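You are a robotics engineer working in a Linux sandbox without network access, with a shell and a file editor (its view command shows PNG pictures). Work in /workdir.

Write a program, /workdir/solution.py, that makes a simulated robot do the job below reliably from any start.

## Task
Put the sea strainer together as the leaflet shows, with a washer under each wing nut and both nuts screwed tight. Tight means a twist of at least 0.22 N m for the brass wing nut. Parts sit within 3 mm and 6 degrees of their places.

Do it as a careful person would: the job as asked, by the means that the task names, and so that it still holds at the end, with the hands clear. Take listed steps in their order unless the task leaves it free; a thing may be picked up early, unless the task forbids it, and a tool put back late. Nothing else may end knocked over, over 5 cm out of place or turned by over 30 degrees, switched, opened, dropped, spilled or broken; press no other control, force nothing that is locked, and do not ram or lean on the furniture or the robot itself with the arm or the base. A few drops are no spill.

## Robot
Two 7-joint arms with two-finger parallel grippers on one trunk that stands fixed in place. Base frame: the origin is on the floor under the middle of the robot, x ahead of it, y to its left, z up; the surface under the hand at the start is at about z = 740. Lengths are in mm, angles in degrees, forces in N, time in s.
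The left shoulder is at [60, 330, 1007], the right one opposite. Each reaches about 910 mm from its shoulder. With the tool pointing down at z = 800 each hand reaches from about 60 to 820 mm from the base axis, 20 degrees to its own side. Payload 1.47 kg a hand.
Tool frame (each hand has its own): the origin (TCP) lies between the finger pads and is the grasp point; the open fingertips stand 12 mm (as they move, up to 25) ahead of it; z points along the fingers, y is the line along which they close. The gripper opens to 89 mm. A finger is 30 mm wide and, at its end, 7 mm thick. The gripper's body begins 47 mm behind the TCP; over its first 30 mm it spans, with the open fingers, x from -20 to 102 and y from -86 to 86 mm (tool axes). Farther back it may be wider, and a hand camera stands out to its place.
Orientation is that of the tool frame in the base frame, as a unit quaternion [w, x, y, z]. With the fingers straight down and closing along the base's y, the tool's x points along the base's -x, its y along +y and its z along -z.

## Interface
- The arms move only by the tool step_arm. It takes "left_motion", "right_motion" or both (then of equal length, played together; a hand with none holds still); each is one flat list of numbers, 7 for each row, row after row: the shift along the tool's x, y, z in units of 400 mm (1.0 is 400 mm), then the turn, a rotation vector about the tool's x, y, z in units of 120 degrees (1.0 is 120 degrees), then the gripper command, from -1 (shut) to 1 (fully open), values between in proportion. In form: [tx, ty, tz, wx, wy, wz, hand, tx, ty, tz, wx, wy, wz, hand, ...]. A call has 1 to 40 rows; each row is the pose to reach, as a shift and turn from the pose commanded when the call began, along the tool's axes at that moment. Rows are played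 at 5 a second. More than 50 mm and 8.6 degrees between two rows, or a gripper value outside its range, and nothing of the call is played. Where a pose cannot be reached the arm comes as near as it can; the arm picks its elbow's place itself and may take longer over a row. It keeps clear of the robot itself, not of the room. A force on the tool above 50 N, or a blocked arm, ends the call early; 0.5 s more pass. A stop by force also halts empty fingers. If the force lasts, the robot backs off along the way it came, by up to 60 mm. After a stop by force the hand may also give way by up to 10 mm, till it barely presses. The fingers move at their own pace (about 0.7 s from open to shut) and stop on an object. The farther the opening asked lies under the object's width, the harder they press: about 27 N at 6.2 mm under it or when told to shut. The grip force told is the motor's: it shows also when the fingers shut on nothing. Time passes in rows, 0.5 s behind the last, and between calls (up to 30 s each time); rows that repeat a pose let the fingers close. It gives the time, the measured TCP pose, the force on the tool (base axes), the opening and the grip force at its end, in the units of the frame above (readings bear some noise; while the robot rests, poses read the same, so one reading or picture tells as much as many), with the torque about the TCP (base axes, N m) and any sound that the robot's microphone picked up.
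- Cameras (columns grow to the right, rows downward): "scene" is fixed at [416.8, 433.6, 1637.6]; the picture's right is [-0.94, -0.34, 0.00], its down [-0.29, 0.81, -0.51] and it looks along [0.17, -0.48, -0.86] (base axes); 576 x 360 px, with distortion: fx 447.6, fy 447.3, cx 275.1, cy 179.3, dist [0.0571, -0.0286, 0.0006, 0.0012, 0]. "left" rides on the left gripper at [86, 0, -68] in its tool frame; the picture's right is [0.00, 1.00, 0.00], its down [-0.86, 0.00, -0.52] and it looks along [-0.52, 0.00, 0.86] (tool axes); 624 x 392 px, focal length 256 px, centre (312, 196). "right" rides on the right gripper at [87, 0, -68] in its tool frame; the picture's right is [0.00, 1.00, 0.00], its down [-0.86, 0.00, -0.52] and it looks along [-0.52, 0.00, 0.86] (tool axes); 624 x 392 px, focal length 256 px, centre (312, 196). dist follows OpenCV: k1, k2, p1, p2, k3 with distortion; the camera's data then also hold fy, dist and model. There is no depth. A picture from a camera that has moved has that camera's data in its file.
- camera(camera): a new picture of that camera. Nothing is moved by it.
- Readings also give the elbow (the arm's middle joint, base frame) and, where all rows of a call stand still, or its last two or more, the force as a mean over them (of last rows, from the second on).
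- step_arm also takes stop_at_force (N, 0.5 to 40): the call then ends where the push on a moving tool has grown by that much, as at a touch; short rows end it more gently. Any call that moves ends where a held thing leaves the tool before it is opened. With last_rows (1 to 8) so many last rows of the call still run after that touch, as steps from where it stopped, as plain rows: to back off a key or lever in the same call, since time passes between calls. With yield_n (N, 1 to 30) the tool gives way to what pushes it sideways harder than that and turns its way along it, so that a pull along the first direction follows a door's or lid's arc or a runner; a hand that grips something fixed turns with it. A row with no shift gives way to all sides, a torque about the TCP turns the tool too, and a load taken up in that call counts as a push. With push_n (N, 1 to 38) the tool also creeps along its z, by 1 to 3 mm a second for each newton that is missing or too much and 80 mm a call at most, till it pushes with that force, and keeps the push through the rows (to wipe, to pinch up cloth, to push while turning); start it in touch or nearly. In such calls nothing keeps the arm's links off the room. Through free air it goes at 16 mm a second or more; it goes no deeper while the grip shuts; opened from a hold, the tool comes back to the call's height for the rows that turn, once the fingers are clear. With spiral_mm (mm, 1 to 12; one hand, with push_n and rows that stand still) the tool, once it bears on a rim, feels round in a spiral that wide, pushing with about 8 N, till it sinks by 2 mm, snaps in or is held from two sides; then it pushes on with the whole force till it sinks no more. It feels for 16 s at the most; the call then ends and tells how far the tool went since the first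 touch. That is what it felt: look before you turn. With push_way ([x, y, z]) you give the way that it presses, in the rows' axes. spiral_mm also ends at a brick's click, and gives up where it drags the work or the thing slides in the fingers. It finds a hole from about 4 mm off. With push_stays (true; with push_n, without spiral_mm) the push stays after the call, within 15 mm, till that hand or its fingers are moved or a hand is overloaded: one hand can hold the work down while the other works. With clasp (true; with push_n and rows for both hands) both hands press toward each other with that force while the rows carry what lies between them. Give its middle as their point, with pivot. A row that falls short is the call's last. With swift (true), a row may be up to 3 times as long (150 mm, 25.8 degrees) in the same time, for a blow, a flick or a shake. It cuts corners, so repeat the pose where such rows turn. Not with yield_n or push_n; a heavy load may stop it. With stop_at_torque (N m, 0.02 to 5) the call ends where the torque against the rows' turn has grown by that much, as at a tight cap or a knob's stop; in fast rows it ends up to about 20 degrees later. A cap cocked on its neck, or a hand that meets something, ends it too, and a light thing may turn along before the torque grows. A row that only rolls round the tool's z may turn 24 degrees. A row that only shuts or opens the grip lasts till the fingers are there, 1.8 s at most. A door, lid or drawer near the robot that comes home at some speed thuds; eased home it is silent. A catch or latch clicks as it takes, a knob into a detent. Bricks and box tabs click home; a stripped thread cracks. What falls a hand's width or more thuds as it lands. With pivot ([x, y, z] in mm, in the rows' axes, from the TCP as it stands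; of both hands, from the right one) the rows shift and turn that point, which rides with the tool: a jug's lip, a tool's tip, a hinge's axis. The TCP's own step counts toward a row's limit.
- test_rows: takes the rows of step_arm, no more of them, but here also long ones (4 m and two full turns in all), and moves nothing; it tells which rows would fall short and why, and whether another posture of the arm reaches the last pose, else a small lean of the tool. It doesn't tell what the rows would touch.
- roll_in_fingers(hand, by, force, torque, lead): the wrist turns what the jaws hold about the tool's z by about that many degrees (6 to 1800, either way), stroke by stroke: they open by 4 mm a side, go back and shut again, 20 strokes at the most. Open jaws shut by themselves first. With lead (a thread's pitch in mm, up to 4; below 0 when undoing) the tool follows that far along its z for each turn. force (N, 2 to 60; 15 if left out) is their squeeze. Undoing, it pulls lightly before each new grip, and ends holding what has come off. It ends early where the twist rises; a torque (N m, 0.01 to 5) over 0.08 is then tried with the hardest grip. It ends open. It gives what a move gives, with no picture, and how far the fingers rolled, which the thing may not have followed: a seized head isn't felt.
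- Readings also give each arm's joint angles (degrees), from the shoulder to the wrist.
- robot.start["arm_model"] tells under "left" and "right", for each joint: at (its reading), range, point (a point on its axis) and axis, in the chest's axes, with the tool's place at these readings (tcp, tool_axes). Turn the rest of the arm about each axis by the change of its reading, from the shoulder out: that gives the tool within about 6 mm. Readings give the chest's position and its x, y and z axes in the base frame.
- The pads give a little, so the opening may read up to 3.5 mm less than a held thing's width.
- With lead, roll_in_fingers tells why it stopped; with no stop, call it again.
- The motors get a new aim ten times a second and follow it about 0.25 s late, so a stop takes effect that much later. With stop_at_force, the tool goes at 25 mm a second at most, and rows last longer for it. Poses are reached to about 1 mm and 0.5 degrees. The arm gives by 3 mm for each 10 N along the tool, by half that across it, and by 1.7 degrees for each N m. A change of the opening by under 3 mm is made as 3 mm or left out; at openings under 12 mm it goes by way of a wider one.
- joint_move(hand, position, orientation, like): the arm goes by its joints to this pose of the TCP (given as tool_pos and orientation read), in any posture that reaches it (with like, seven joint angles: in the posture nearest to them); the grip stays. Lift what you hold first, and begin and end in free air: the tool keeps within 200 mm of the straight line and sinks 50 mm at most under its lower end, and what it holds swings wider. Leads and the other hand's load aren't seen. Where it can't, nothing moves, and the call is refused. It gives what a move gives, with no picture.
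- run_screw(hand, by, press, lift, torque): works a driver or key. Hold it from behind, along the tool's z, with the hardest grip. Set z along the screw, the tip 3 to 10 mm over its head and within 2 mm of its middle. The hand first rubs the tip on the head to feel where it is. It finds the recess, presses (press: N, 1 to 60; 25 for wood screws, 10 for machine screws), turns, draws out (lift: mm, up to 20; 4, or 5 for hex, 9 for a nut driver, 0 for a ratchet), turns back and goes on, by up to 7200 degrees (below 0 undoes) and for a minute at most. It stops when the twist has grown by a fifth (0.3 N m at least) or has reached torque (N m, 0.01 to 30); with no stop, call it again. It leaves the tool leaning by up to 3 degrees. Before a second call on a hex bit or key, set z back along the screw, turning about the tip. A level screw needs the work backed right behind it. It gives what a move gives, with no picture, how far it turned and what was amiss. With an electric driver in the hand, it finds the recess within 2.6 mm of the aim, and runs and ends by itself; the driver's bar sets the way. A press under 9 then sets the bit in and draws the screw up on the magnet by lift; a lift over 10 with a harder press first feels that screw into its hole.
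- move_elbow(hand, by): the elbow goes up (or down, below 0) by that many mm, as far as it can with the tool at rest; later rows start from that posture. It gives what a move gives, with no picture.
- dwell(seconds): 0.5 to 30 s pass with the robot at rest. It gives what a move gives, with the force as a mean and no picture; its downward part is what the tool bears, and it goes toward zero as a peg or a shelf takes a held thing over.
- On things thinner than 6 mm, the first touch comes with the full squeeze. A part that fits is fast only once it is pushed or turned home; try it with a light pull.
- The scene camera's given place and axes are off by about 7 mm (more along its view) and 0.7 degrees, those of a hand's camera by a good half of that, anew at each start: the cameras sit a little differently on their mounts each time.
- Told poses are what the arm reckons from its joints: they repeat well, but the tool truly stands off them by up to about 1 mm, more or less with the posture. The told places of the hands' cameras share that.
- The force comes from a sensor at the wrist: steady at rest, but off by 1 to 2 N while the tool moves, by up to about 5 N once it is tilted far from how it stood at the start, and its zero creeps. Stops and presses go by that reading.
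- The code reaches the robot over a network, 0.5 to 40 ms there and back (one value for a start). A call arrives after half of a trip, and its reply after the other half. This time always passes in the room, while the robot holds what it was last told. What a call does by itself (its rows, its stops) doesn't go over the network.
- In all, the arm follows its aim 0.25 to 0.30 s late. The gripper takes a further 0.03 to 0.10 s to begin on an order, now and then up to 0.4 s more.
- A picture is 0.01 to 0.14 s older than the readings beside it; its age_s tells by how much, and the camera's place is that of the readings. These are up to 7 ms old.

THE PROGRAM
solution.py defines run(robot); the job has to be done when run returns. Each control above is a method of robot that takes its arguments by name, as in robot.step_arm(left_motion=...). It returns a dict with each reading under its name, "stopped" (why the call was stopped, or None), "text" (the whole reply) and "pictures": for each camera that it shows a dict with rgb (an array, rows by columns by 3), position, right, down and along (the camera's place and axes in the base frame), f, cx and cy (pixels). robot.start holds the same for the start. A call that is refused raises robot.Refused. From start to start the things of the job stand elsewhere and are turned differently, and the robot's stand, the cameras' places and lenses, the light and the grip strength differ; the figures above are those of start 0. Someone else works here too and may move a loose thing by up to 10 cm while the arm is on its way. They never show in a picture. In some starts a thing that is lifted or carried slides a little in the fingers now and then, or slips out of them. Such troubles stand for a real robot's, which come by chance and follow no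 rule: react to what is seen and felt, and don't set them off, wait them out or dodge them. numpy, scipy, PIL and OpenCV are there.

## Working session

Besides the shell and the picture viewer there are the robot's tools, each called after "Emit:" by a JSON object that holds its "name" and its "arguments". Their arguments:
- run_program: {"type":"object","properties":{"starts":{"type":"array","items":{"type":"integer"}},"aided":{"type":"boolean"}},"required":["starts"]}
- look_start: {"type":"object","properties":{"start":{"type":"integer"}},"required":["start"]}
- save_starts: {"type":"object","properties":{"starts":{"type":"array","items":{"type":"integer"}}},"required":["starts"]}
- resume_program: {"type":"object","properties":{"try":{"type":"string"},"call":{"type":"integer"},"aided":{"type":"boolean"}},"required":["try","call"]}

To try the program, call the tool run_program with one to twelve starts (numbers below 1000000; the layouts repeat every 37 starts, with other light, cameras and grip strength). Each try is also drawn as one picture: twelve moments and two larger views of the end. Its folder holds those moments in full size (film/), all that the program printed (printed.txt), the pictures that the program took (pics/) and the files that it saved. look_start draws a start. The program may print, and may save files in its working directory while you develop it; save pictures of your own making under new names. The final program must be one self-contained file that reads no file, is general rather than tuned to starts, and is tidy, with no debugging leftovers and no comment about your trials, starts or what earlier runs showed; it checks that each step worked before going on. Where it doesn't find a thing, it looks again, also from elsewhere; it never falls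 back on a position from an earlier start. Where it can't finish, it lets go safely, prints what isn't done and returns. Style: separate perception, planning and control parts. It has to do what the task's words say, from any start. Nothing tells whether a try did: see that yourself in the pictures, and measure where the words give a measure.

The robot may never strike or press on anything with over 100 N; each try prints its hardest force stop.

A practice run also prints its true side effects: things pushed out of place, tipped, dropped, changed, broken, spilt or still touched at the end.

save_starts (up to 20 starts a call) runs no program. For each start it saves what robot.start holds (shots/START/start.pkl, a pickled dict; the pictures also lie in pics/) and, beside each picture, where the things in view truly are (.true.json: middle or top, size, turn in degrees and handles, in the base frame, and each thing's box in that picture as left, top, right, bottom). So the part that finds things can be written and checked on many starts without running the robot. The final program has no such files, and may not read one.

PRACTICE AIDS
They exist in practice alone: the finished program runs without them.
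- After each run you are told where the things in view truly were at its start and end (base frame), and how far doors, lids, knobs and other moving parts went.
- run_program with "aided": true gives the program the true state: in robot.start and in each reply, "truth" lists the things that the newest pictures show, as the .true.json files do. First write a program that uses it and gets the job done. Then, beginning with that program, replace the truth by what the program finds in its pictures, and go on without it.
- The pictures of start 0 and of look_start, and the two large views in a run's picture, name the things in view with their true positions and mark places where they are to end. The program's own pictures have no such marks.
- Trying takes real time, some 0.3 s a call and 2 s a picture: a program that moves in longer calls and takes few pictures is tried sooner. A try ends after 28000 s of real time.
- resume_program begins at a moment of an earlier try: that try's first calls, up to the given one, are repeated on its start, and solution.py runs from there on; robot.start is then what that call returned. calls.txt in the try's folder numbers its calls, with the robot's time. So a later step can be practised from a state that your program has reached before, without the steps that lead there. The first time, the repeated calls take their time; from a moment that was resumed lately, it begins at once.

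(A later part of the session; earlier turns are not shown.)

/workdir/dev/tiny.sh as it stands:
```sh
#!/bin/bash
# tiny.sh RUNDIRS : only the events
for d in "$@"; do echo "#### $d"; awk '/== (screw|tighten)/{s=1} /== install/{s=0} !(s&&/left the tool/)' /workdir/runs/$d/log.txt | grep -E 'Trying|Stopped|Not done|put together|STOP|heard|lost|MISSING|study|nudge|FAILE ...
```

Emit:
{"name": "run_program", "arguments": {"starts": [111,117,119,121,122,123,124,125,126,127,128,129], "aided": true}}

```text
start 111: the program ran to its end; ended at 748 s after 530 calls; force stops 0; side effects: none; picture: runs/034_start111/film.png
truly, at the start (base frame, mm): strainer basket middle [493.0, 208.0, 783.0], turned -100.0 degrees; lid seal middle [678.0, 221.0, 750.0], turned -88.0 degrees; clear lid middle [654.0, 86.0, 758.0], turned 75.0 degrees; lid yoke middle [751.0, -266.0, 749.0], turned -99.0 degrees; steel washer middle [635.0, -192.0, 749.0], turned -90.0 degrees; steel washer middle [635.0, -248.0, 749.0], turned -90.0 degrees; brass wing nut middle [731.0, -94.0, 749.0], turned -9.0 degrees; brass wing nut middle [609.0, -131.0, 749.0], turned -23.0 degrees
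truly, at the end (base frame, mm): lid seal middle [621.0, -40.0, 822.0], turned -134.0 degrees; clear lid middle [621.0, -40.0, 835.0], turned 58.0 degrees; lid yoke middle [621.0, -40.0, 835.0], turned -90.0 degrees; steel washer middle [620.0, -108.0, 840.0], turned 1.0 degrees; steel washer middle [620.0, 29.0, 840.0], turned -1.0 degrees; brass wing nut middle [620.0, 28.0, 852.0], turned 5.0 degrees; brass wing nut middle [620.0, -108.0, 852.0], turned -142.0 degrees

start 117: the program ran to its end; ended at 792 s after 597 calls; force stops 0; side effects: none; picture: runs/034_start117/film.png
truly, at the start (base frame, mm): strainer basket middle [444.0, -158.0, 783.0], turned 174.0 degrees; lid seal middle [602.0, 210.0, 742.0], turned -92.0 degrees; clear lid middle [409.0, 139.0, 758.0], turned 137.0 degrees; lid yoke middle [682.0, -113.0, 749.0], turned -88.0 degrees; steel washer middle [585.0, -142.0, 749.0], turned -90.0 degrees; steel washer middle [585.0, -198.0, 749.0], turned -90.0 degrees; brass wing nut middle [541.0, -276.0, 749.0], turned 140.0 degrees; brass wing nut middle [448.0, 30.0, 749.0], turned 175.0 degrees
truly, at the end (base frame, mm): lid seal middle [571.0, 10.0, 822.0], turned -103.0 degrees; clear lid middle [571.0, 10.0, 835.0], turned 135.0 degrees; lid yoke middle [571.0, 10.0, 835.0], turned -90.0 degrees; steel washer middle [571.0, -58.0, 840.0], turned 0.0 degrees; steel washer middle [570.0, 78.0, 840.0], turned 0.0 degrees; brass wing nut middle [570.0, 78.0, 852.0], turned -111.0 degrees; brass wing nut middle [570.0, -58.0, 852.0], turned -154.0 degrees

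start 119: the program ran to its end; ended at 728 s after 543 calls; force stops 0; side effects: none; picture: runs/034_start119/film.png
truly, at the start (base frame, mm): strainer basket middle [729.0, 70.0, 783.0], turned 76.0 degrees; lid seal middle [620.0, 151.0, 748.0], turned -83.0 degrees; clear lid middle [716.0, -70.0, 758.0], turned 114.0 degrees; lid yoke middle [705.0, -235.0, 750.0], turned -114.0 degrees; steel washer middle [584.0, -241.0, 749.0], turned -92.0 degrees; steel washer middle [585.0, -298.0, 749.0], turned -90.0 degrees; brass wing nut middle [438.0, -169.0, 749.0], turned 110.0 degrees; brass wing nut middle [489.0, -293.0, 749.0], turned 103.0 degrees
truly, at the end (base frame, mm): clear lid middle [570.0, -90.0, 835.0], turned 116.0 degrees; lid yoke middle [570.0, -90.0, 835.0], turned -90.0 degrees; brass wing nut middle [570.0, -158.0, 852.0], turned 16.0 degrees; brass wing nut middle [570.0, -22.0, 852.0], turned -119.0 degrees

start 121: the program ran to its end; ended at 799 s after 594 calls; force stops 0; side effects: none; picture: runs/034_start121/film.png
truly, at the start (base frame, mm): strainer basket middle [474.0, 201.0, 783.0], turned -94.0 degrees; lid seal middle [509.0, 310.0, 742.0], turned -73.0 degrees; clear lid middle [665.0, 136.0, 758.0], turned -57.0 degrees; lid yoke middle [653.0, -245.0, 750.0], turned -93.0 degrees; steel washer middle [585.0, -142.0, 749.0], turned -90.0 degrees; steel washer middle [585.0, -198.0, 749.0], turned -90.0 degrees; brass wing nut middle [480.0, 87.0, 749.0], turned -125.0 degrees; brass wing nut middle [721.0, -53.0, 749.0], turned -113.0 degrees
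truly, at the end (base frame, mm): clear lid middle [570.0, 10.0, 835.0], turned -72.0 degrees; lid yoke middle [569.0, 10.0, 835.0], turned -90.0 degrees; steel washer middle [569.0, -58.0, 840.0], turned -5.0 degrees; steel washer middle [569.0, 78.0, 840.0], turned 2.0 degrees; brass wing nut middle [570.0, 78.0, 852.0], turned -36.0 degrees; brass wing nut middle [570.0, -58.0, 852.0], turned 171.0 degrees

start 122: the program ran to its end; ended at 757 s after 558 calls; force stops 0; side effects: none; picture: runs/034_start122/film.png
truly, at the start (base frame, mm): strainer basket middle [456.0, 151.0, 783.0], turned 136.0 degrees; lid seal middle [603.0, 131.0, 742.0], turned -94.0 degrees; clear lid middle [730.0, 113.0, 758.0], turned 80.0 degrees; lid yoke middle [752.0, -187.0, 749.0], turned -73.0 degrees; steel washer middle [634.0, -194.0, 749.0], turned -89.0 degrees; steel washer middle [629.0, -248.0, 749.0], turned -94.0 degrees; brass wing nut middle [447.0, -76.0, 749.0], turned 96.0 degrees; brass wing nut middle [495.0, -12.0, 749.0], turned -76.0 degrees
truly, at the end (base frame, mm): lid seal middle [620.0, -41.0, 822.0], turned -106.0 degrees; clear lid middle [620.0, -41.0, 835.0], turned 66.0 degrees; lid yoke middle [620.0, -40.0, 835.0], turned 90.0 degrees; steel washer middle [620.0, 28.0, 840.0], turned -178.0 degrees; steel washer middle [619.0, -108.0, 840.0], turned -7.0 degrees; brass wing nut middle [620.0, -108.0, 852.0], turned -111.0 degrees; brass wing nut middle [620.0, 28.0, 852.0], turned -30.0 degrees

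start 123: the program ran to its end; ended at 788 s after 579 calls; force stops 0; side effects: none; picture: runs/034_start123/film.png
truly, at the start (base frame, mm): strainer basket middle [454.0, 191.0, 783.0], turned 46.0 degrees; lid seal middle [496.0, 364.0, 742.0], turned -114.0 degrees; clear lid middle [636.0, 276.0, 758.0], turned -108.0 degrees; lid yoke middle [675.0, -109.0, 752.0], turned -93.0 degrees; steel washer middle [585.0, -42.0, 749.0], turned -90.0 degrees; steel washer middle [585.0, -98.0, 749.0], turned -90.0 degrees; brass wing nut middle [524.0, -212.0, 749.0], turned 141.0 degrees; brass wing nut middle [497.0, 15.0, 749.0], turned 145.0 degrees
truly, at the end (base frame, mm): lid seal middle [571.0, 110.0, 822.0], turned -144.0 degrees; clear lid middle [570.0, 110.0, 835.0], turned -123.0 degrees; lid yoke middle [570.0, 111.0, 835.0], turned 90.0 degrees; steel washer middle [569.0, 42.0, 840.0], turned 0.0 degrees; brass wing nut middle [570.0, 178.0, 852.0], turned 147.0 degrees; brass wing nut middle [570.0, 42.0, 852.0], turned -90.0 degrees

start 124: the program ran to its end; ended at 1157 s after 888 calls; force stops 0; side effects: none; picture: runs/034_start124/film.png
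truly, at the start (base frame, mm): strainer basket middle [410.0, 194.0, 783.0], turned 145.0 degrees; lid seal middle [535.0, 384.0, 747.0], turned -77.0 degrees; clear lid middle [649.0, 204.0, 758.0], turned 35.0 degrees; lid yoke middle [686.0, -80.0, 750.0], turned -90.0 degrees; steel washer middle [581.0, -94.0, 749.0], turned -84.0 degrees; steel washer middle [576.0, -148.0, 749.0], turned -91.0 degrees; brass wing nut middle [705.0, 45.0, 749.0], turned -7.0 degrees; brass wing nut middle [389.0, -177.0, 749.0], turned -75.0 degrees
truly, at the end (base frame, mm): lid seal middle [571.0, 60.0, 822.0], turned -103.0 degrees; clear lid middle [570.0, 60.0, 835.0], turned 20.0 degrees; lid yoke middle [570.0, 60.0, 835.0], turned -90.0 degrees; steel washer middle [569.0, 128.0, 840.0], turned 28.0 degrees; steel washer middle [569.0, -8.0, 840.0], turned -4.0 degrees; brass wing nut middle [570.0, -8.0, 852.0], turned -14.0 degrees; brass wing nut middle [570.0, 128.0, 852.0], turned -24.0 degrees

start 125: the program ran to its end; ended at 800 s after 595 calls; force stops 0; side effects: none; picture: runs/034_start125/film.png
truly, at the start (base frame, mm): strainer basket middle [518.0, 90.0, 783.0], turned -122.0 degrees; lid seal middle [639.0, 279.0, 747.0], turned -92.0 degrees; clear lid middle [632.0, 139.0, 758.0], turned -88.0 degrees; lid yoke middle [685.0, -230.0, 751.0], turned -90.0 degrees; steel washer middle [585.0, -192.0, 749.0], turned -90.0 degrees; steel washer middle [585.0, -248.0, 749.0], turned -90.0 degrees; brass wing nut middle [674.0, 53.0, 749.0], turned -158.0 degrees; brass wing nut middle [457.0, -179.0, 749.0], turned 107.0 degrees
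truly, at the end (base frame, mm): lid seal middle [570.0, -40.0, 822.0], turned -123.0 degrees; clear lid middle [570.0, -41.0, 835.0], turned -105.0 degrees; lid yoke middle [571.0, -40.0, 835.0], turned -90.0 degrees; steel washer middle [571.0, 28.0, 840.0], turned 4.0 degrees; brass wing nut middle [570.0, 28.0, 852.0], turned -116.0 degrees; brass wing nut middle [570.0, -108.0, 852.0], turned -18.0 degrees

start 126: the program ran to its end; ended at 780 s after 568 calls; force stops 0; side effects: none; picture: runs/034_start126/film.png
truly, at the start (base frame, mm): strainer basket middle [465.0, 290.0, 783.0], turned -31.0 degrees; lid seal middle [621.0, 365.0, 750.0], turned -89.0 degrees; clear lid middle [466.0, 153.0, 758.0], turned -54.0 degrees; lid yoke middle [700.0, -190.0, 749.0], turned -93.0 degrees; steel washer middle [585.0, -92.0, 749.0], turned -90.0 degrees; steel washer middle [585.0, -148.0, 749.0], turned -90.0 degrees; brass wing nut middle [557.0, -38.0, 749.0], turned -158.0 degrees; brass wing nut middle [732.0, -47.0, 749.0], turned -164.0 degrees
truly, at the end (base frame, mm): lid seal middle [569.0, 60.0, 822.0], turned -120.0 degrees; clear lid middle [569.0, 59.0, 835.0], turned -55.0 degrees; lid yoke middle [569.0, 60.0, 835.0], turned -90.0 degrees; steel washer middle [569.0, -8.0, 840.0], turned 0.0 degrees; steel washer middle [569.0, 128.0, 840.0], turned 1.0 degrees; brass wing nut middle [570.0, -8.0, 852.0], turned -104.0 degrees; brass wing nut middle [570.0, 128.0, 852.0], turned -29.0 degrees

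start 127: the program ran to its end; ended at 790 s after 588 calls; force stops 0; side effects: none; picture: runs/034_start127/film.png
truly, at the start (base frame, mm): strainer basket middle [447.0, -176.0, 783.0], turned -114.0 degrees; lid seal middle [501.0, 264.0, 742.0], turned -114.0 degrees; clear lid middle [476.0, 59.0, 758.0], turned 18.0 degrees; lid yoke middle [667.0, -310.0, 747.0], turned -97.0 degrees; steel washer middle [585.0, -192.0, 749.0], turned -90.0 degrees; steel washer middle [585.0, -248.0, 749.0], turned -90.0 degrees; brass wing nut middle [521.0, -359.0, 749.0], turned -45.0 degrees; brass wing nut middle [474.0, -287.0, 749.0], turned 66.0 degrees
truly, at the end (base frame, mm): lid seal middle [571.0, -40.0, 822.0], turned -128.0 degrees; clear lid middle [571.0, -41.0, 835.0], turned 17.0 degrees; lid yoke middle [571.0, -41.0, 835.0], turned -90.0 degrees; steel washer middle [571.0, -108.0, 840.0], turned 2.0 degrees; steel washer middle [571.0, 28.0, 840.0], turned -19.0 degrees; brass wing nut middle [570.0, -108.0, 852.0], turned -147.0 degrees; brass wing nut middle [570.0, 28.0, 852.0], turned -25.0 degrees

start 128: the program ran to its end; ended at 843 s after 611 calls; force stops 0; side effects: none; picture: runs/034_start128/film.png
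truly, at the start (base frame, mm): strainer basket middle [436.0, -116.0, 783.0], turned 155.0 degrees; lid seal middle [596.0, 346.0, 747.0], turned -112.0 degrees; clear lid middle [644.0, 132.0, 758.0], turned -49.0 degrees; lid yoke middle [705.0, -105.0, 746.0], turned -57.0 degrees; steel washer middle [589.0, -141.0, 749.0], turned -91.0 degrees; steel washer middle [585.0, -198.0, 749.0], turned -90.0 degrees; brass wing nut middle [386.0, -16.0, 749.0], turned -41.0 degrees; brass wing nut middle [672.0, 27.0, 749.0], turned 176.0 degrees
truly, at the end (base frame, mm): lid seal middle [571.0, 10.0, 822.0], turned -139.0 degrees; clear lid middle [570.0, 11.0, 835.0], turned -60.0 degrees; lid yoke middle [570.0, 10.0, 835.0], turned -89.0 degrees; steel washer middle [570.0, -58.0, 840.0], turned -156.0 degrees; steel washer middle [569.0, 78.0, 840.0], turned 3.0 degrees; brass wing nut middle [570.0, 78.0, 852.0], turned 164.0 degrees; brass wing nut middle [570.0, -58.0, 852.0], turned 152.0 degrees

start 129: the program ran to its end; ended at 723 s after 542 calls; force stops 0; side effects: none; picture: runs/034_start129/film.png
truly, at the start (base frame, mm): strainer basket middle [470.0, -9.0, 783.0], turned 103.0 degrees; lid seal middle [754.0, 178.0, 742.0], turned -74.0 degrees; clear lid middle [707.0, -115.0, 758.0], turned -109.0 degrees; lid yoke middle [718.0, -335.0, 746.0], turned -77.0 degrees; steel washer middle [585.0, -242.0, 749.0], turned -90.0 degrees; steel washer middle [585.0, -298.0, 749.0], turned -90.0 degrees; brass wing nut middle [687.0, 7.0, 749.0], turned 49.0 degrees; brass wing nut middle [469.0, -181.0, 749.0], turned -124.0 degrees
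truly, at the end (base frame, mm): strainer basket middle [570.0, -90.0, 797.0], turned 90.0 degrees; lid seal middle [570.0, -90.0, 822.0], turned -104.0 degrees; clear lid middle [569.0, -91.0, 835.0], turned -108.0 degrees; lid yoke middle [570.0, -90.0, 835.0], turned -89.0 degrees; steel washer middle [570.0, -158.0, 840.0], turned -1.0 degrees; steel washer middle [569.0, -22.0, 840.0], turned 1.0 degrees; brass wing nut middle [570.0, -158.0, 852.0], turned -137.0 degrees; brass wing nut middle [570.0, -22.0, 852.0], turned -149.0 degrees
```

```bash
cd /workdir; dev/tiny.sh $(cd runs; ls -d 034_*) | sed 's/\[[0-9]*\] <\([a-z]*\)>/<\1>/g' | uniq | head -150
```

```text
#### 034_start111
<basket> <seal> <lid> <yoke> <washer> <washer> <nut> <nut> The strainer is put together and both nuts are tight.
[530] == end clock 748.5
#### 034_start117
<basket> <seal> <lid> [104] insert False [570.7 10.4 857.2] hd119 ln0 off [-0.8 -1.3 4. ] F [-0.9 0.6 1.4] gap 48.4
<yoke> [131] STOP stopped in row 6 (right hand): the held thing left the tool
Trying again: the yoke slipped out of the fingers.
[131] lost yoke v32 [629.2 -55.8 861. ]
<washer> <washer> <nut> <nut> The strainer is put together and both nuts are tight.
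[597] == end clock 791.7
#### 034_start119
<basket> <seal> <lid> Trying again: the fingers did not close on the lid.
<yoke> <washer> <washer> <nut> <nut> The strainer is put together and both nuts are tight.
[543] == end clock 728.2
#### 034_start121
<basket> <seal> Trying again: a finger met something over the seal.
<lid> <yoke> <washer> <washer> <nut> <nut> The strainer is put together and both nuts are tight.
[594] == end clock 799.3
#### 034_start122
<basket> <seal> <lid> <yoke> <washer> <washer> <nut> Trying again: the fingers did not close on the nut.
[210] lost nut v49 [446.5 -76.5 749.9]
<nut> The strainer is put together and both nuts are tight.
[558] == end clock 757.5
#### 034_start123
[30] lost lid v9 [636.9 277.4 757.3]
<basket> <seal> <lid> <yoke> <washer> <washer> <nut> <nut> The strainer is put together and both nuts are tight.
[579] == end clock 787.9
#### 034_start124
<basket> <seal> <lid> <yoke> <washer> <washer> <nut> <nut> [303] study nut
[311] study nut
[319] lost nut v67 [706.1 44.4 748.8]
Trying again: no hand got a good way to the nut.
[341] lost nut v74 [628.7 65. 850.5]
[370] study nut
[377] lost nut v84 [669.3 21. 826.7]
[380] study nut
[385] lost nut v86 [ 949.4 -415.8 748.5]
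[423] lost nut v97 [589.4 142.7 867.1]
[427] lost nut v98 [648.9 98.7 828.7]
Trying again: the fingers did not close on the nut.
[505] lost nut v116 [623.3 80.5 827.7]
[582] study nut
The strainer is put together and both nuts are tight.
[888] == end clock 1156.6
#### 034_start125
[32] lost washer v9 [ 589. -255.7 740.6]
<basket> <seal> <lid> <yoke> <washer> <washer> <nut> [209] STOP stopped in row 7 (left hand): the held thing left the tool
Trying again: the nut slipped out of the fingers.
[209] lost nut v50 [450. -54.6 792.7]
<nut> The strainer is put together and both nuts are tight.
[595] == end clock 800.0
#### 034_start126
<basket> Trying again: the fingers did not close on the basket.
[49] lost basket v12 [466.1 289.5 783. ]
<seal> <lid> <yoke> <washer> <washer> <nut> <nut> The strainer is put together and both nuts are tight.
[568] == end clock 779.9
#### 034_start127
<basket> <seal> [62] lost seal v17 [500.8 266.8 742.9]
<lid> <yoke> <washer> <washer> <nut> <nut> [324] STOP stopped in row 14 (right hand): the held thing left the tool
Trying again: the nut slipped out of the fingers.
[324] lost nut v67 [ 577.2 -231.1 838. ]
The strainer is put together and both nuts are tight.
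[588] == end clock 790.1
#### 034_start128
<basket> <seal> <lid> <yoke> <washer> <washer> <nut> <nut> [302] STOP stopped in row 4 (left hand): the held thing left the tool
Trying again: the nut slipped out of the fingers.
[302] lost nut v62 [673.5 42.3 772.8]
[320] STOP stopped in row 6 (left hand): the held thing left the tool
Trying again: the nut slipped out of the fingers.
[320] lost nut v66 [636.1 52.4 825.3]
The strainer is put together and both nuts are tight.
[611] == end clock 843.2
#### 034_start129
<basket> <seal> <lid> <yoke> <washer> <washer> <nut> <nut> The strainer is put together and both nuts are tight.
[542] == end clock 723.4
```

```bash
cd /workdir; wc -l src/*.py; cat src/p5_job.py
```

```text
   207 src/p0_base.py
   376 src/p1_see.py
   255 src/p2_world.py
   484 src/p3_plan.py
   210 src/p4_ctl.py
   561 src/p5_job.py
  2093 total


# ======================================================================================
# The job
# ======================================================================================

TIGHT_TWIST, SNUG_TWIST = 0.36, 0.14
STUDS = (1, -1)
FORK_GAP, FORK_CLEAR_GAP, FORK_PLAY = 13.0, 49.0, 17.0


class Job:
    def __init__(self, robot):
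        self.world = World()
        self.arms = {hand: Arm(robot, hand, self.world.cameras[hand]) for hand in HANDS}
        self.first_views = {hand: arm.view(robot.start["pictures"][hand]) for hand, arm in self.arms.items()}
        self.tight = set()

    # ---- getting about ----

    def travel(self, arm, goal, gap=None):
        """Takes a hand to a pose over all obstacles; returns False if it finds no way there."""
        for other in self.arms.values():
            if other is not arm:
                self.park(other)
        if arm.twisted:
            self.park(arm)
        arrived = self._go(arm, goal, gap)
        if arrived:
            arm.raise_elbow()
        return arrived

    def _go(self, arm, goal, gap):
        load = arm.load and apply(arm.load.grip, SHAPES[arm.load.part.kind].points)
        space = Space(self.world, arm.load and arm.load.part)
        legs = route(arm.hand, arm.aim, arm.roll, goal, space, arm.gap, load)
        aside = not legs and way_out(self.world, arm.hand, arm.aim, arm.gap, arm.load and arm.load.part, load)
        if aside:
            arm.follow(aside, 12.0)
            legs = route(arm.hand, arm.aim, arm.roll, goal, space, arm.gap, load)
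        if legs and gap is not None and abs(gap - arm.gap_aim) > 1:
            risen = legs[0][0]
            legs = route(arm.hand, risen, arm.roll, goal, space, gap)
            legs = legs and [[risen]] + legs
            if not legs or not arm.reaches(legs):
                return False
            if norm(legs[1][0][:3, 3] - arm.aim[:3, 3]) > 2:
                arm.follow(legs[:2])
            arm.gap_aim, legs = gap, legs[2:]
        elif not legs or not arm.reaches(legs):
            return False
        arm.follow(legs, 30.0 if arm.load else 45.0)
        return True

    def park(self, arm):
        """Takes a hand out of the other's way, to its own side, and puts its arm's posture right."""
        if arm.parked:
            return
        spot = (300.0, 430.0 * SIDE[arm.hand], TABLE_Z + Ground.TALLEST + 55)
        roll = np.clip(arm.roll, 60, 290)
        tools = [tool_pose(arm.hand, spot, turned, lean) for lean in (0, 30, 60) for turned in (roll, 130.0)]
        if not any(self._go(arm, tool, None if arm.load else FULLY_OPEN) for tool in tools):
            raise Setback(f"the {arm.hand} arm found no way aside")
        if arm.twisted or abs(arm.joints[2]) > 25 or lean_of(arm.aim) > 10:
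            arm.untwist(tools[0])
        arm.parked = True

    def hand_cost(self, hand, tools):
        arm = self.arms[hand]
        return 6.0 * arm.parked + 0.03 * abs(roll_of(hand, tools) - arm.roll)

    # ---- looking ----

    def look(self, arm):
        view = arm.view()
        if arm.load:
            arm.load.part.pose = view.tool @ arm.load.grip
        self.world.update(view)
        return view

    def view_of(self, point, distance, hands=HANDS, roll=None, aside=0.0):
        """Brings a camera to look at a point; returns its arm, or None."""
        space = Space(self.world)
        options = [(cost + 8 * self.arms[hand].parked, hand, tool) for hand in hands for cost, tool in
                   viewpoints(hand, point, distance, space, self.arms[hand].roll if roll is None else roll, aside)[:3]]
        for _, hand, tool in sorted(options, key=lambda option: option[0]):
            if self.travel(self.arms[hand], tool, FULLY_OPEN):
                return self.arms[hand]
        return None

    def survey(self):
        """Finds the body, learns from it how each camera sits, and takes stock of the bench."""
        world = self.world
        for view in self.first_views.values():
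            world.spot_body(view)
        for point in self.search_points():
            if world.body_rating > 0.3:
                break
            arm = self.view_of(point, 330.0)
            if arm:
                world.spot_body(arm.view())
        if world.body is None:
            raise Unfinished("the strainer's body was not found")
        poses, views = [], []
        for hand in HANDS:
            own = []
            for roll, distance, aside in ((45, 240, 0), (125, 170, 70), (215, 200, -80), (295, 120, 0), (170, 260, 40)):
                if self.view_of(apply(world.body, (0, 0, 80)), distance, [hand], roll, aside):
                    own.append(self.arms[hand].view())
                    world.spot_body(own[-1])
                if len(own) == 4:
                    break
            poses.append(calibrate(own, world.body, []) if own else None)
            views += own
        if any(place is None for place in poses):
            raise Unfinished("the cameras could not be calibrated on the body")
        step = inverse(poses[0]) @ poses[1]
        world.body = poses[0] @ shift(*step[:3, 3] / 2) @ turn(z=wrap(rotation_vector(step)[2], 180) / 2)
        for view in list(self.first_views.values()) + views:
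            world.update(view)

    def search_points(self):
        points = [np.array([x, y, TABLE_Z]) for x in (420.0, 620.0, 820.0) for y in (-440.0, -220.0, 0.0, 220.0, 440.0)]
        return sorted(points, key=lambda point: (point[1] > 0, norm(point - (620, 0, TABLE_Z))))

    def find(self, kind):
        """The loose parts of a kind whose places are known; searches the bench while there are none."""
        world = self.world

        def known():
            return [part for part in world.parts if part.kind == kind and part.state == LOOSE and part.pose is not None]

        hints = [part.last_place for part in world.parts
                 if part.kind == kind and part.state == LOOSE and part.last_place is not None]
        looks = [((*hint[:2], TABLE_Z + 60 * world.by_body(hint)), 170.0, roll) for hint in hints for roll in (None, 110, 290)]
        looks += [(apply(world.body @ turn(z=angle), (90, 0, 20)), 150.0, None) for angle in range(45, 360, 90)]
        for roll in (60, 240):
            looks += [(point, 210.0, roll) for point in self.search_points()]
        for count, (point, distance, roll) in enumerate(looks):
            if known():
                break
            if count == len(looks) // 2:
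                world.ruled_out.clear()
            arm = self.view_of(point, distance, roll=roll)
            if arm:
                self.look(arm)
        if not known():
            raise Unfinished(f"no {kind} was found")
        return known()

    # ---- taking and putting down ----

    def approach(self, kind, stud):
        """Brings a hand over a part, looking and planning anew as it nears; returns the plan.

        Returns None if a part turns out to lie in its place already.
        """
        last, stage, studied = None, 0, 0
        for _ in range(10):
            for part in self.find(kind):
                arm = self.world.near_seat(part, stud) and not part.inspected and self.view_of(part.middle, 70.0)
                if arm:
                    return self.confirm(arm, part, stud)
            options = sorted((plan for part in self.find(kind) for plan in plans(self.world, part, stud, self.hand_cost)[:4]),
                             key=lambda plan: plan.cost - 25 * self._continues(plan, last))
            if stage == 2 and options and self._continues(options[0], last):
                return options[0]
            near = options and last and options[0].hand == last.hand and norm(options[0].part.middle - last.tool[:3, 3]) < 130
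            stage = min(stage, 1) if near else 0
            last = next((plan for plan in options if self.hover(plan, (105.0, 52.0)[stage])), None)
            if last:
                self.look(self.arms[last.hand])
                stage += 1
            elif studied < 2:
                self.study(self.find(kind)[-studied])
                studied += 1
            else:
                self.world.distrust(self.find(kind)[0])
                break
        raise Setback(f"no hand got a good way to the {kind}")

    def hover(self, plan, height):
        """Holds the open hand that high over a part, turned as for its grip; returns whether it got there."""
        top = apply(plan.part.pose, SHAPES[plan.part.kind].points)[:, 2].max()
        over = shift(z=max(top + height - plan.entry[2, 3], 25.0)) @ plan.entry
        over = shift(z=max(8 - Space(self.world).clearance(plan.hand, over, FULLY_OPEN), 0)) @ over
        if self.travel(self.arms[plan.hand], over, FULLY_OPEN):
            return True
        plan.part.failed_grips.append(plan.tool)
        return False

    @staticmethod
    def _continues(plan, last):
        if last is None or plan.hand != last.hand:
            return False
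        step = inverse(last.tool) @ plan.tool
        return bool(norm(step[:3, 3]) < 9 and norm(rotation_vector(step)) < 12)

    def study(self, part):
        """Looks at a part and what surrounds it from two sides."""
        point = part.middle
        for roll in (80, 260):
            arm = self.view_of(point, 150.0, roll=roll)
            if arm:
                self.look(arm)

    def reach_in(self, plan):
        """Brings the fingers down on both sides of a part."""
        arm, part, pinch = self.arms[plan.hand], plan.part, plan.pinch
        top = apply(part.pose, SHAPES[part.kind].points)[:, 2].max()
        tips = apply(plan.tool, hand_points(round(pinch.opening))[0])[:, 2].min()
        arm.gap_aim = pinch.opening
        arm.follow([[shift(z=arm.aim[2, 3] - plan.entry[2, 3]) @ plan.entry],
                    [shift(z=max(top + 5 - tips, 6)) @ plan.entry]], 12.0)
        if norm(plan.entry[:3, 3] - plan.tool[:3, 3]) > 1 and any(
                arm.lower(shift(z=2.5) @ tool, pace=4.0) for tool in (plan.entry, plan.tool)):
            arm.move(shift(z=6) @ plan.entry, 8.0)
            raise Setback(f"a finger met something beside the {part.kind}")
        to_touch = tips < TABLE_Z + 1.5 or pinch.press > 0
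        arm.lower(shift(z=-2.5 * to_touch) @ plan.tool, last=6.0 if to_touch else 2.0)
        if arm.tool[2, 3] - plan.tool[2, 3] > pinch.slack + 0.3 * min(len(part.failed_grips) - 1, 3):
            raise Setback(f"a finger met something over the {part.kind}")

    @staticmethod
    def close_on(arm, pinch):
        if pinch.press:
            for arm.gap_aim in (pinch.opening, 0.0):
                arm.press([arm.aim] * 6, pinch.press)
        else:
            arm.set_gap(0.0)

    def take(self, plan):
        """Grips a part, lifts it a little and finds how it sits in the fingers."""
        arm, part, pinch = self.arms[plan.hand], plan.part, plan.pinch
        part.failed_grips.append(plan.tool)
        self.reach_in(plan)
        self.close_on(arm, pinch)
        width, off = arm.gap, inverse(arm.tool) @ plan.tool
        if abs(width - pinch.width) < 4.5 or part.kind == "nut" and 12 < width < 43:
            part.state = HELD
            arm.load = Load(part, shift(off[0, 3], 0, off[2, 3]) @ inverse(plan.tool) @ part.pose, width)
        else:
            arm.set_gap(pinch.opening)
        if norm(plan.entry[:3, 3] - plan.tool[:3, 3]) > 1:
            arm.follow([[shift(z=3) @ plan.tool], [shift(z=3) @ plan.entry]], 6.0)
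        if not arm.load:
            part.views = []
            raise Setback(f"the fingers did not close on the {part.kind}")
        load = apply(arm.load.grip, SHAPES[part.kind].points)
        room = Space(self.world, part).clearance(arm.hand, arm.aim, width, load)
        low, grip = arm.aim, arm.load.grip
        stuck = arm.play(arm.steps([[shift(z=16 + max(-room, 0)) @ low]], 5.0), stop_at_force=12.0)
        if not stuck:
            self.check_load(arm)
        sags = part.kind == "seal" and tilt(inverse(grip) @ arm.load.grip) > 5 and len(part.failed_grips) < 4
        if stuck or sags:
            failed, arm.load = part.failed_grips, arm.load._replace(grip=grip)
            arm.lower(low)
            self.let_go(arm)
            part.failed_grips = failed
            raise Setback(f"the {part.kind} did not come up well")

    def check_load(self, arm):
        """Makes sure that the hand still holds its part and measures how; returns the view."""
        part = arm.load.part
        if not arm.holds():
            raise Setback(f"the {part.kind} slipped out of the fingers")
        view = arm.view()
        found = self.world.in_hand(part, view, arm.load.grip)
        if found.score > 0.35:
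            arm.load = arm.load._replace(grip=inverse(view.tool) @ found.pose)
        part.put(view.tool @ arm.load.grip)
        return view

    def let_go(self, arm, by=14.0):
        """Opens the fingers; the part is then taken to be where it was held."""
        part, grip, width = arm.load
        arm.load, part.state, part.failed_grips, part.inspected = None, LOOSE, [], False
        part.put(arm.tool @ grip)
        arm.set_gap(min(max(width, arm.gap) + by, FULLY_OPEN))

    def set_down(self, arm, stud):
        """Stands the held part on a free spot, as upright as the hand can."""
        part, grip, _ = arm.load
        for tool in itertools.islice(set_down_tools(self.world, part, stud, grip, arm.gap, arm.hand), 0, 40, 2):
            if self.travel(arm, shift(z=18) @ tool):
                break
        else:
            raise Setback(f"no free spot was in reach for the {part.kind}")
        arm.lower(shift(z=-8) @ tool, force=3.0, pace=1.6, last=1.0)
        self.let_go(arm, 16.0)
        if tilt(part.pose) < 40:
            part.put(shift(*part.pose[:2, 3], TABLE_Z) @ turn(*swing(part.pose[:3, 2], UP)) @ pose(part.pose[:3, :3]))
        arm.move(shift(z=45) @ arm.aim @ shift(z=-12), 12.0)

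    def recover(self, setback):
        print(f"Trying again: {setback}.")
        self.free_hands()

    def free_hands(self):
        """Puts down what a hand still holds, and forgets the place of a part that fell."""
        for arm in self.arms.values():
            if arm.load and arm.holds():
                try:
                    self.set_down(arm, None)
                except Setback:
                    pass
            if arm.load and not arm.holds():
                part, grip, width = arm.load
                arm.load = None
                part.put(arm.tool @ grip)
                part.forget()
                arm.set_gap(min(width + 16, FULLY_OPEN))
            if arm.load:
                raise Unfinished(f"the {arm.load.part.kind} could not be put down")

    # ---- putting a part in its place ----

    def line_up(self, arm, stud):
        """Holds the part over its seat; returns the tool pose that seats it, or None if the hand cannot."""
        world, part = self.world, arm.load.part
        rise = shift(z=HOVER_HEIGHT - SEAT_HEIGHT[part.kind] - RELEASE_HEIGHT.get(part.kind, 0.0))
        goal, offset = None, np.eye(4)
        for _ in range(5):
            def nearness(tools):
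                return (0.03 if goal is None else 0.5) * abs(roll_of(arm.hand, tools) - arm.roll)

            tool, _ = best_seat_tool(world, Space(world, part), part.kind, stud, arm.load.grip, arm.gap + 10, arm.hand, nearness)
            if tool is None:
                return None
            tool = offset @ tool
            if goal is None:
                if not self.travel(arm, rise @ tool):
                    return None
            else:
                step = inverse(rise @ goal) @ rise @ tool
                if norm(step[:3, 3]) < 2.5 and norm(rotation_vector(step)) < 2.5:
                    return tool
                arm.follow([[shift(z=4) @ rise @ tool], [rise @ tool]], 12.0)
            goal = tool
            offset = world.body_in(self.check_load(arm)) @ inverse(world.body)
        return goal

    def insert(self, arm, tool):
        """Lowers the held part to its seat, feeling for the way in if it catches; returns whether it got there."""
        kind = arm.load.part.kind
        entry = shift(z={"basket": 22.0, "seal": 7.0, "lid": 12.0}.get(kind, STUD_TOP + 2.5 - SEAT_HEIGHT[kind]
                                                                   - RELEASE_HEIGHT.get(kind, 0.0))) @ tool
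        end = shift(z=0.0 if kind == "washer" else -3.0) @ tool
        allowed = {"yoke": 4.0, "washer": 5.0, "nut": 6.0}.get(kind, 3.0)
        arm.move(shift(z=arm.aim[2, 3] - tool[2, 3]) @ tool, 10.0)
        if not arm.lower(entry, pace=4.5, last=1.0):
            arm.lower(end, pace=1.5, last=1.0)
        if arm.tool[2, 3] - tool[2, 3] > allowed and kind != "seal":
            arm.press([arm.aim] * 5, 5.0, spiral_mm=3.0)
        return arm.tool[2, 3] - tool[2, 3] < allowed

    def seat(self, arm, stud):
        """Puts the held part in its place; returns False if this grip does not allow it."""
        part = arm.load.part
        for _ in range(3):
            tool = self.line_up(arm, stud)
            if tool is None:
                return False
            if self.insert(arm, tool):
                break
            arm.move(shift(z=TABLE_Z + HOVER_HEIGHT + 4 - (arm.tool @ arm.load.grip)[2, 3]) @ arm.aim, 8.0)
            self.check_load(arm)
        else:
            raise Setback(f"the {part.kind} did not go into its place")
        if part.kind == "nut":
            arm.press(starting_turn(arm.hand, arm.aim, arm.aim @ arm.load.grip, min(200.0, arm.spare_turn)), 4.0)
        self.let_go(arm, 10.0 if part.kind == "seal" else 14.0)
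        arm.move(shift(z=30) @ arm.aim, 15.0)
        arm.set_gap(FULLY_OPEN if part.kind != "seal" else arm.gap_aim)
        self.confirm(arm, part, stud)
        return True

    def inspect(self, arm, part):
        """Looks at a part on the body, in doubt from two sides; returns its pose in its seat's frame, or None."""
        offsets = []
        for further in (False, True):
            if further and not self.view_of(part.pose[:3, 3], 70.0, [arm.hand], 80.0 if arm.roll > 170 else 260.0):
                break
            found, offset = self.world.on_seat(part, arm.view(), part.pose)
            if found.score > 0.4:
                offsets.append(offset)
                if part.kind != "seal" and sits(part.kind, offset):
                    return offset
        return mean_pose(offsets) if offsets else None

    def nudge_seal(self, arm, offset):
        """Wipes a seal off the lip with the fingertips, toward its place."""
        seat = self.world.seat("seal")
        way = -seat[:3, :2] @ unit(offset[:2, 3])
        for tool in nudge_tools(arm.hand, seat @ offset, way):
            if self.travel(arm, shift(z=14) @ tool, 0.0):
                arm.lower(shift(z=-6) @ tool, pace=2.0, last=8.0)
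                arm.press(arm.steps([[shift(*way * (norm(offset[:2, 3]) + 2)) @ arm.aim]], 0.7), 3.0)
                arm.move(shift(z=30) @ arm.aim, 10.0)
                arm.set_gap(FULLY_OPEN)
                return

    def confirm(self, arm, part, stud):
        """Makes sure that a part that lies on the body sits in its place."""
        kind, seat = part.kind, self.world.seat(part.kind, stud)
        height = part.pose[2, 3] - seat[2, 3] if kind == "nut" else 0.0
        part.put(seat @ shift(z=height) @ turn(z=bearing((inverse(seat) @ part.pose)[:3, 0])))
        part.stud, part.inspected = stud, True
        offset = self.inspect(arm, part)
        for _ in range(2):
            if kind == "seal" and offset is not None and rides(offset):
                self.nudge_seal(arm, offset)
                offset = self.inspect(arm, part)
        if offset is not None and sits(kind, offset):
            part.state = SEATED
            part.put(seat @ offset if kind == "nut" else part.pose)
            return
        part.stud = None
        if offset is None:
            part.forget()
        else:
            part.put(seat @ offset, 0.7)
        raise Setback(f"the {kind} does not sit in its place")

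    def install(self, kind, stud=None):
        """Gets one part from wherever it lies into its place."""
        for _ in range(20):
            try:
                plan = self.approach(kind, stud)
                if plan:
                    arm = self.arms[plan.hand]
                    self.take(plan)
                    if not (plan.seats and self.seat(arm, stud)):
                        self.set_down(arm, stud)
            except Setback as setback:
                self.recover(setback)
            if self.world.seated(kind, stud):
                return
        raise Unfinished(f"the {kind} could not be put in its place")

    # ---- screwing the nuts down ----

    def measure_nut(self, arm, nut):
        """Finds a nut's height and the bearing of its wings; returns its height over its seat."""
        seat = self.world.seat("nut", nut.stud)
        view = arm.view()
        found, offset = self.world.on_seat(nut, view, nut.pose)
        if found.score < 0.5:
            found, offset = max((self.world.on_seat(nut, view, nut.pose @ turn(z=yaw)) for yaw in range(0, 180, 30)),
                                key=lambda result: result[0].score)
        if found.score > 0.35:
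            nut.put(seat @ shift(z=offset[2, 3]) @ turn(z=bearing(offset[:3, 0])))
        return nut.pose[2, 3] - seat[2, 3]

    def straddle(self, nut):
        """Brings the open fingers down on both sides of a nut's wings; returns the arm."""
        arm = self.arms[seating_hand(self.world, "nut", nut.stud)]
        for height in (14.0, 0.0):
            first = stroke_rolls(arm.hand)[0]
            wings = SIDE[arm.hand] * (bearing(nut.pose[:3, 0]) - bearing(nut.pose[:3, 3] - SHOULDER[arm.hand]))
            tool = fork_tool(arm.hand, nut.pose, first + wrap(wings - first + 45 * SIDE[arm.hand], 180) - 45 * SIDE[arm.hand])
            if tool is None or not self.travel(arm, shift(z=14.0) @ tool, FORK_CLEAR_GAP):
                raise Setback("a wing nut is out of reach")
            if height:
                self.measure_nut(arm, nut)
            elif arm.lower(tool, force=6.0):
                raise Setback("a finger met something over a wing nut")
        return arm

    def stroke(self, arm, nut, turning):
        """Half closes the fingers on a nut's wings, turns it by the given move, and opens them again."""
        arm.set_gap(FORK_GAP)
        start, roll = arm.aim, arm.roll
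        result = turning()
        turned = max(abs(arm.roll - roll) - FORK_PLAY, 0.0)
        sunk = shift(z=-turned / 360 * THREAD_PITCH)
        nut.put(sunk @ nut.pose @ turn(z=-turned))
        arm.move(sunk @ start @ turn(z=turned))
        arm.set_gap(FORK_CLEAR_GAP)
        return result

    def screw(self, stud, down_to, most=30):
        """Screws a nut down by half turns till it is that near its seat or snug; returns whether it is snug."""
        nut = self.world.seated("nut", stud)
        arm = self.straddle(nut)
        heights = [self.measure_nut(arm, nut)]
        while heights[-1] > down_to and len(heights) <= most:
            if len(heights) > 5 and heights[-6] - heights[-1] < 1.2:
                raise Setback("a wing nut does not go down its stud")
            if arm.spare_turn < 110:
                arm.play(arm.spin_rows(-180, 22.0))
            angle, pace = min(arm.spare_turn - 10, 180.0 + FORK_PLAY), 20.0 if heights[-1] > 0.3 else 6.0
            resisted = self.stroke(arm, nut, lambda: arm.play(
                arm.spin_rows(angle, pace, angle / 360 * THREAD_PITCH), stop_at_torque=SNUG_TWIST))
            heights.append(self.measure_nut(arm, nut))
            if resisted and heights[-1] < 2.0:
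                return True
            arm.move(shift(z=fork_tool(arm.hand, nut.pose, 170.0)[2, 3] - arm.aim[2, 3]) @ arm.aim)
        return False

    def tighten(self, stud):
        """Turns a snug nut on till it stands a twist well over the one that counts as tight."""
        nut = self.world.seated("nut", stud)
        arm = self.straddle(nut)
        self.tight.discard(stud)
        if not self.stroke(arm, nut, lambda: arm.wind_up(TIGHT_TWIST)):
            raise Setback("a wing nut is not tight yet")
        if abs(self.measure_nut(arm, nut)) > 3.5:
            raise Setback("a wing nut binds before it is down")
        self.tight.add(stud)

    def persist(self, step, *arguments):
        for _ in range(5):
            try:
                return step(*arguments)
            except Setback as setback:
                self.recover(setback)
        raise Unfinished("a wing nut could not be screwed down")

    def fasten(self):
        """Runs both nuts down, so that the yoke stays level, and then tightens them in turn."""
        for stud in STUDS:
            self.install("nut", stud)
            self.persist(self.screw, stud, 0.3)
        for _ in range(12):
            higher = max(STUDS, key=lambda stud: self.world.seated("nut", stud).pose[2, 3])
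            if self.persist(self.screw, higher, -5.0, 1):
                break
        for stud in (-higher, higher) * 2:
            self.persist(self.tighten, stud)

    # ---- the whole ----

    def assemble(self):
        self.survey()
        for kind in ("basket", "seal", "lid", "yoke"):
            self.install(kind)
        for stud in STUDS:
            self.install("washer", stud)
        self.fasten()

    def withdraw(self):
        self.free_hands()
        for arm in self.arms.values():
            self.park(arm)

    def left_undone(self):
        undone = [f"the {part.kind} is not in its place" for part in self.world.parts if part.state != SEATED]
        return undone + ["a wing nut is not tight"] * (2 - len(self.tight))


def run(robot):
    job = Job(robot)
    for step in (job.assemble, job.withdraw):
        try:
            step()
        except (Unfinished, Setback, robot.Refused) as trouble:
            print(f"Stopped: {trouble}.")
    undone = job.left_undone()
    print("Not done: " + "; ".join(undone) + "." if undone else "The strainer is put together and both nuts are tight.")
```

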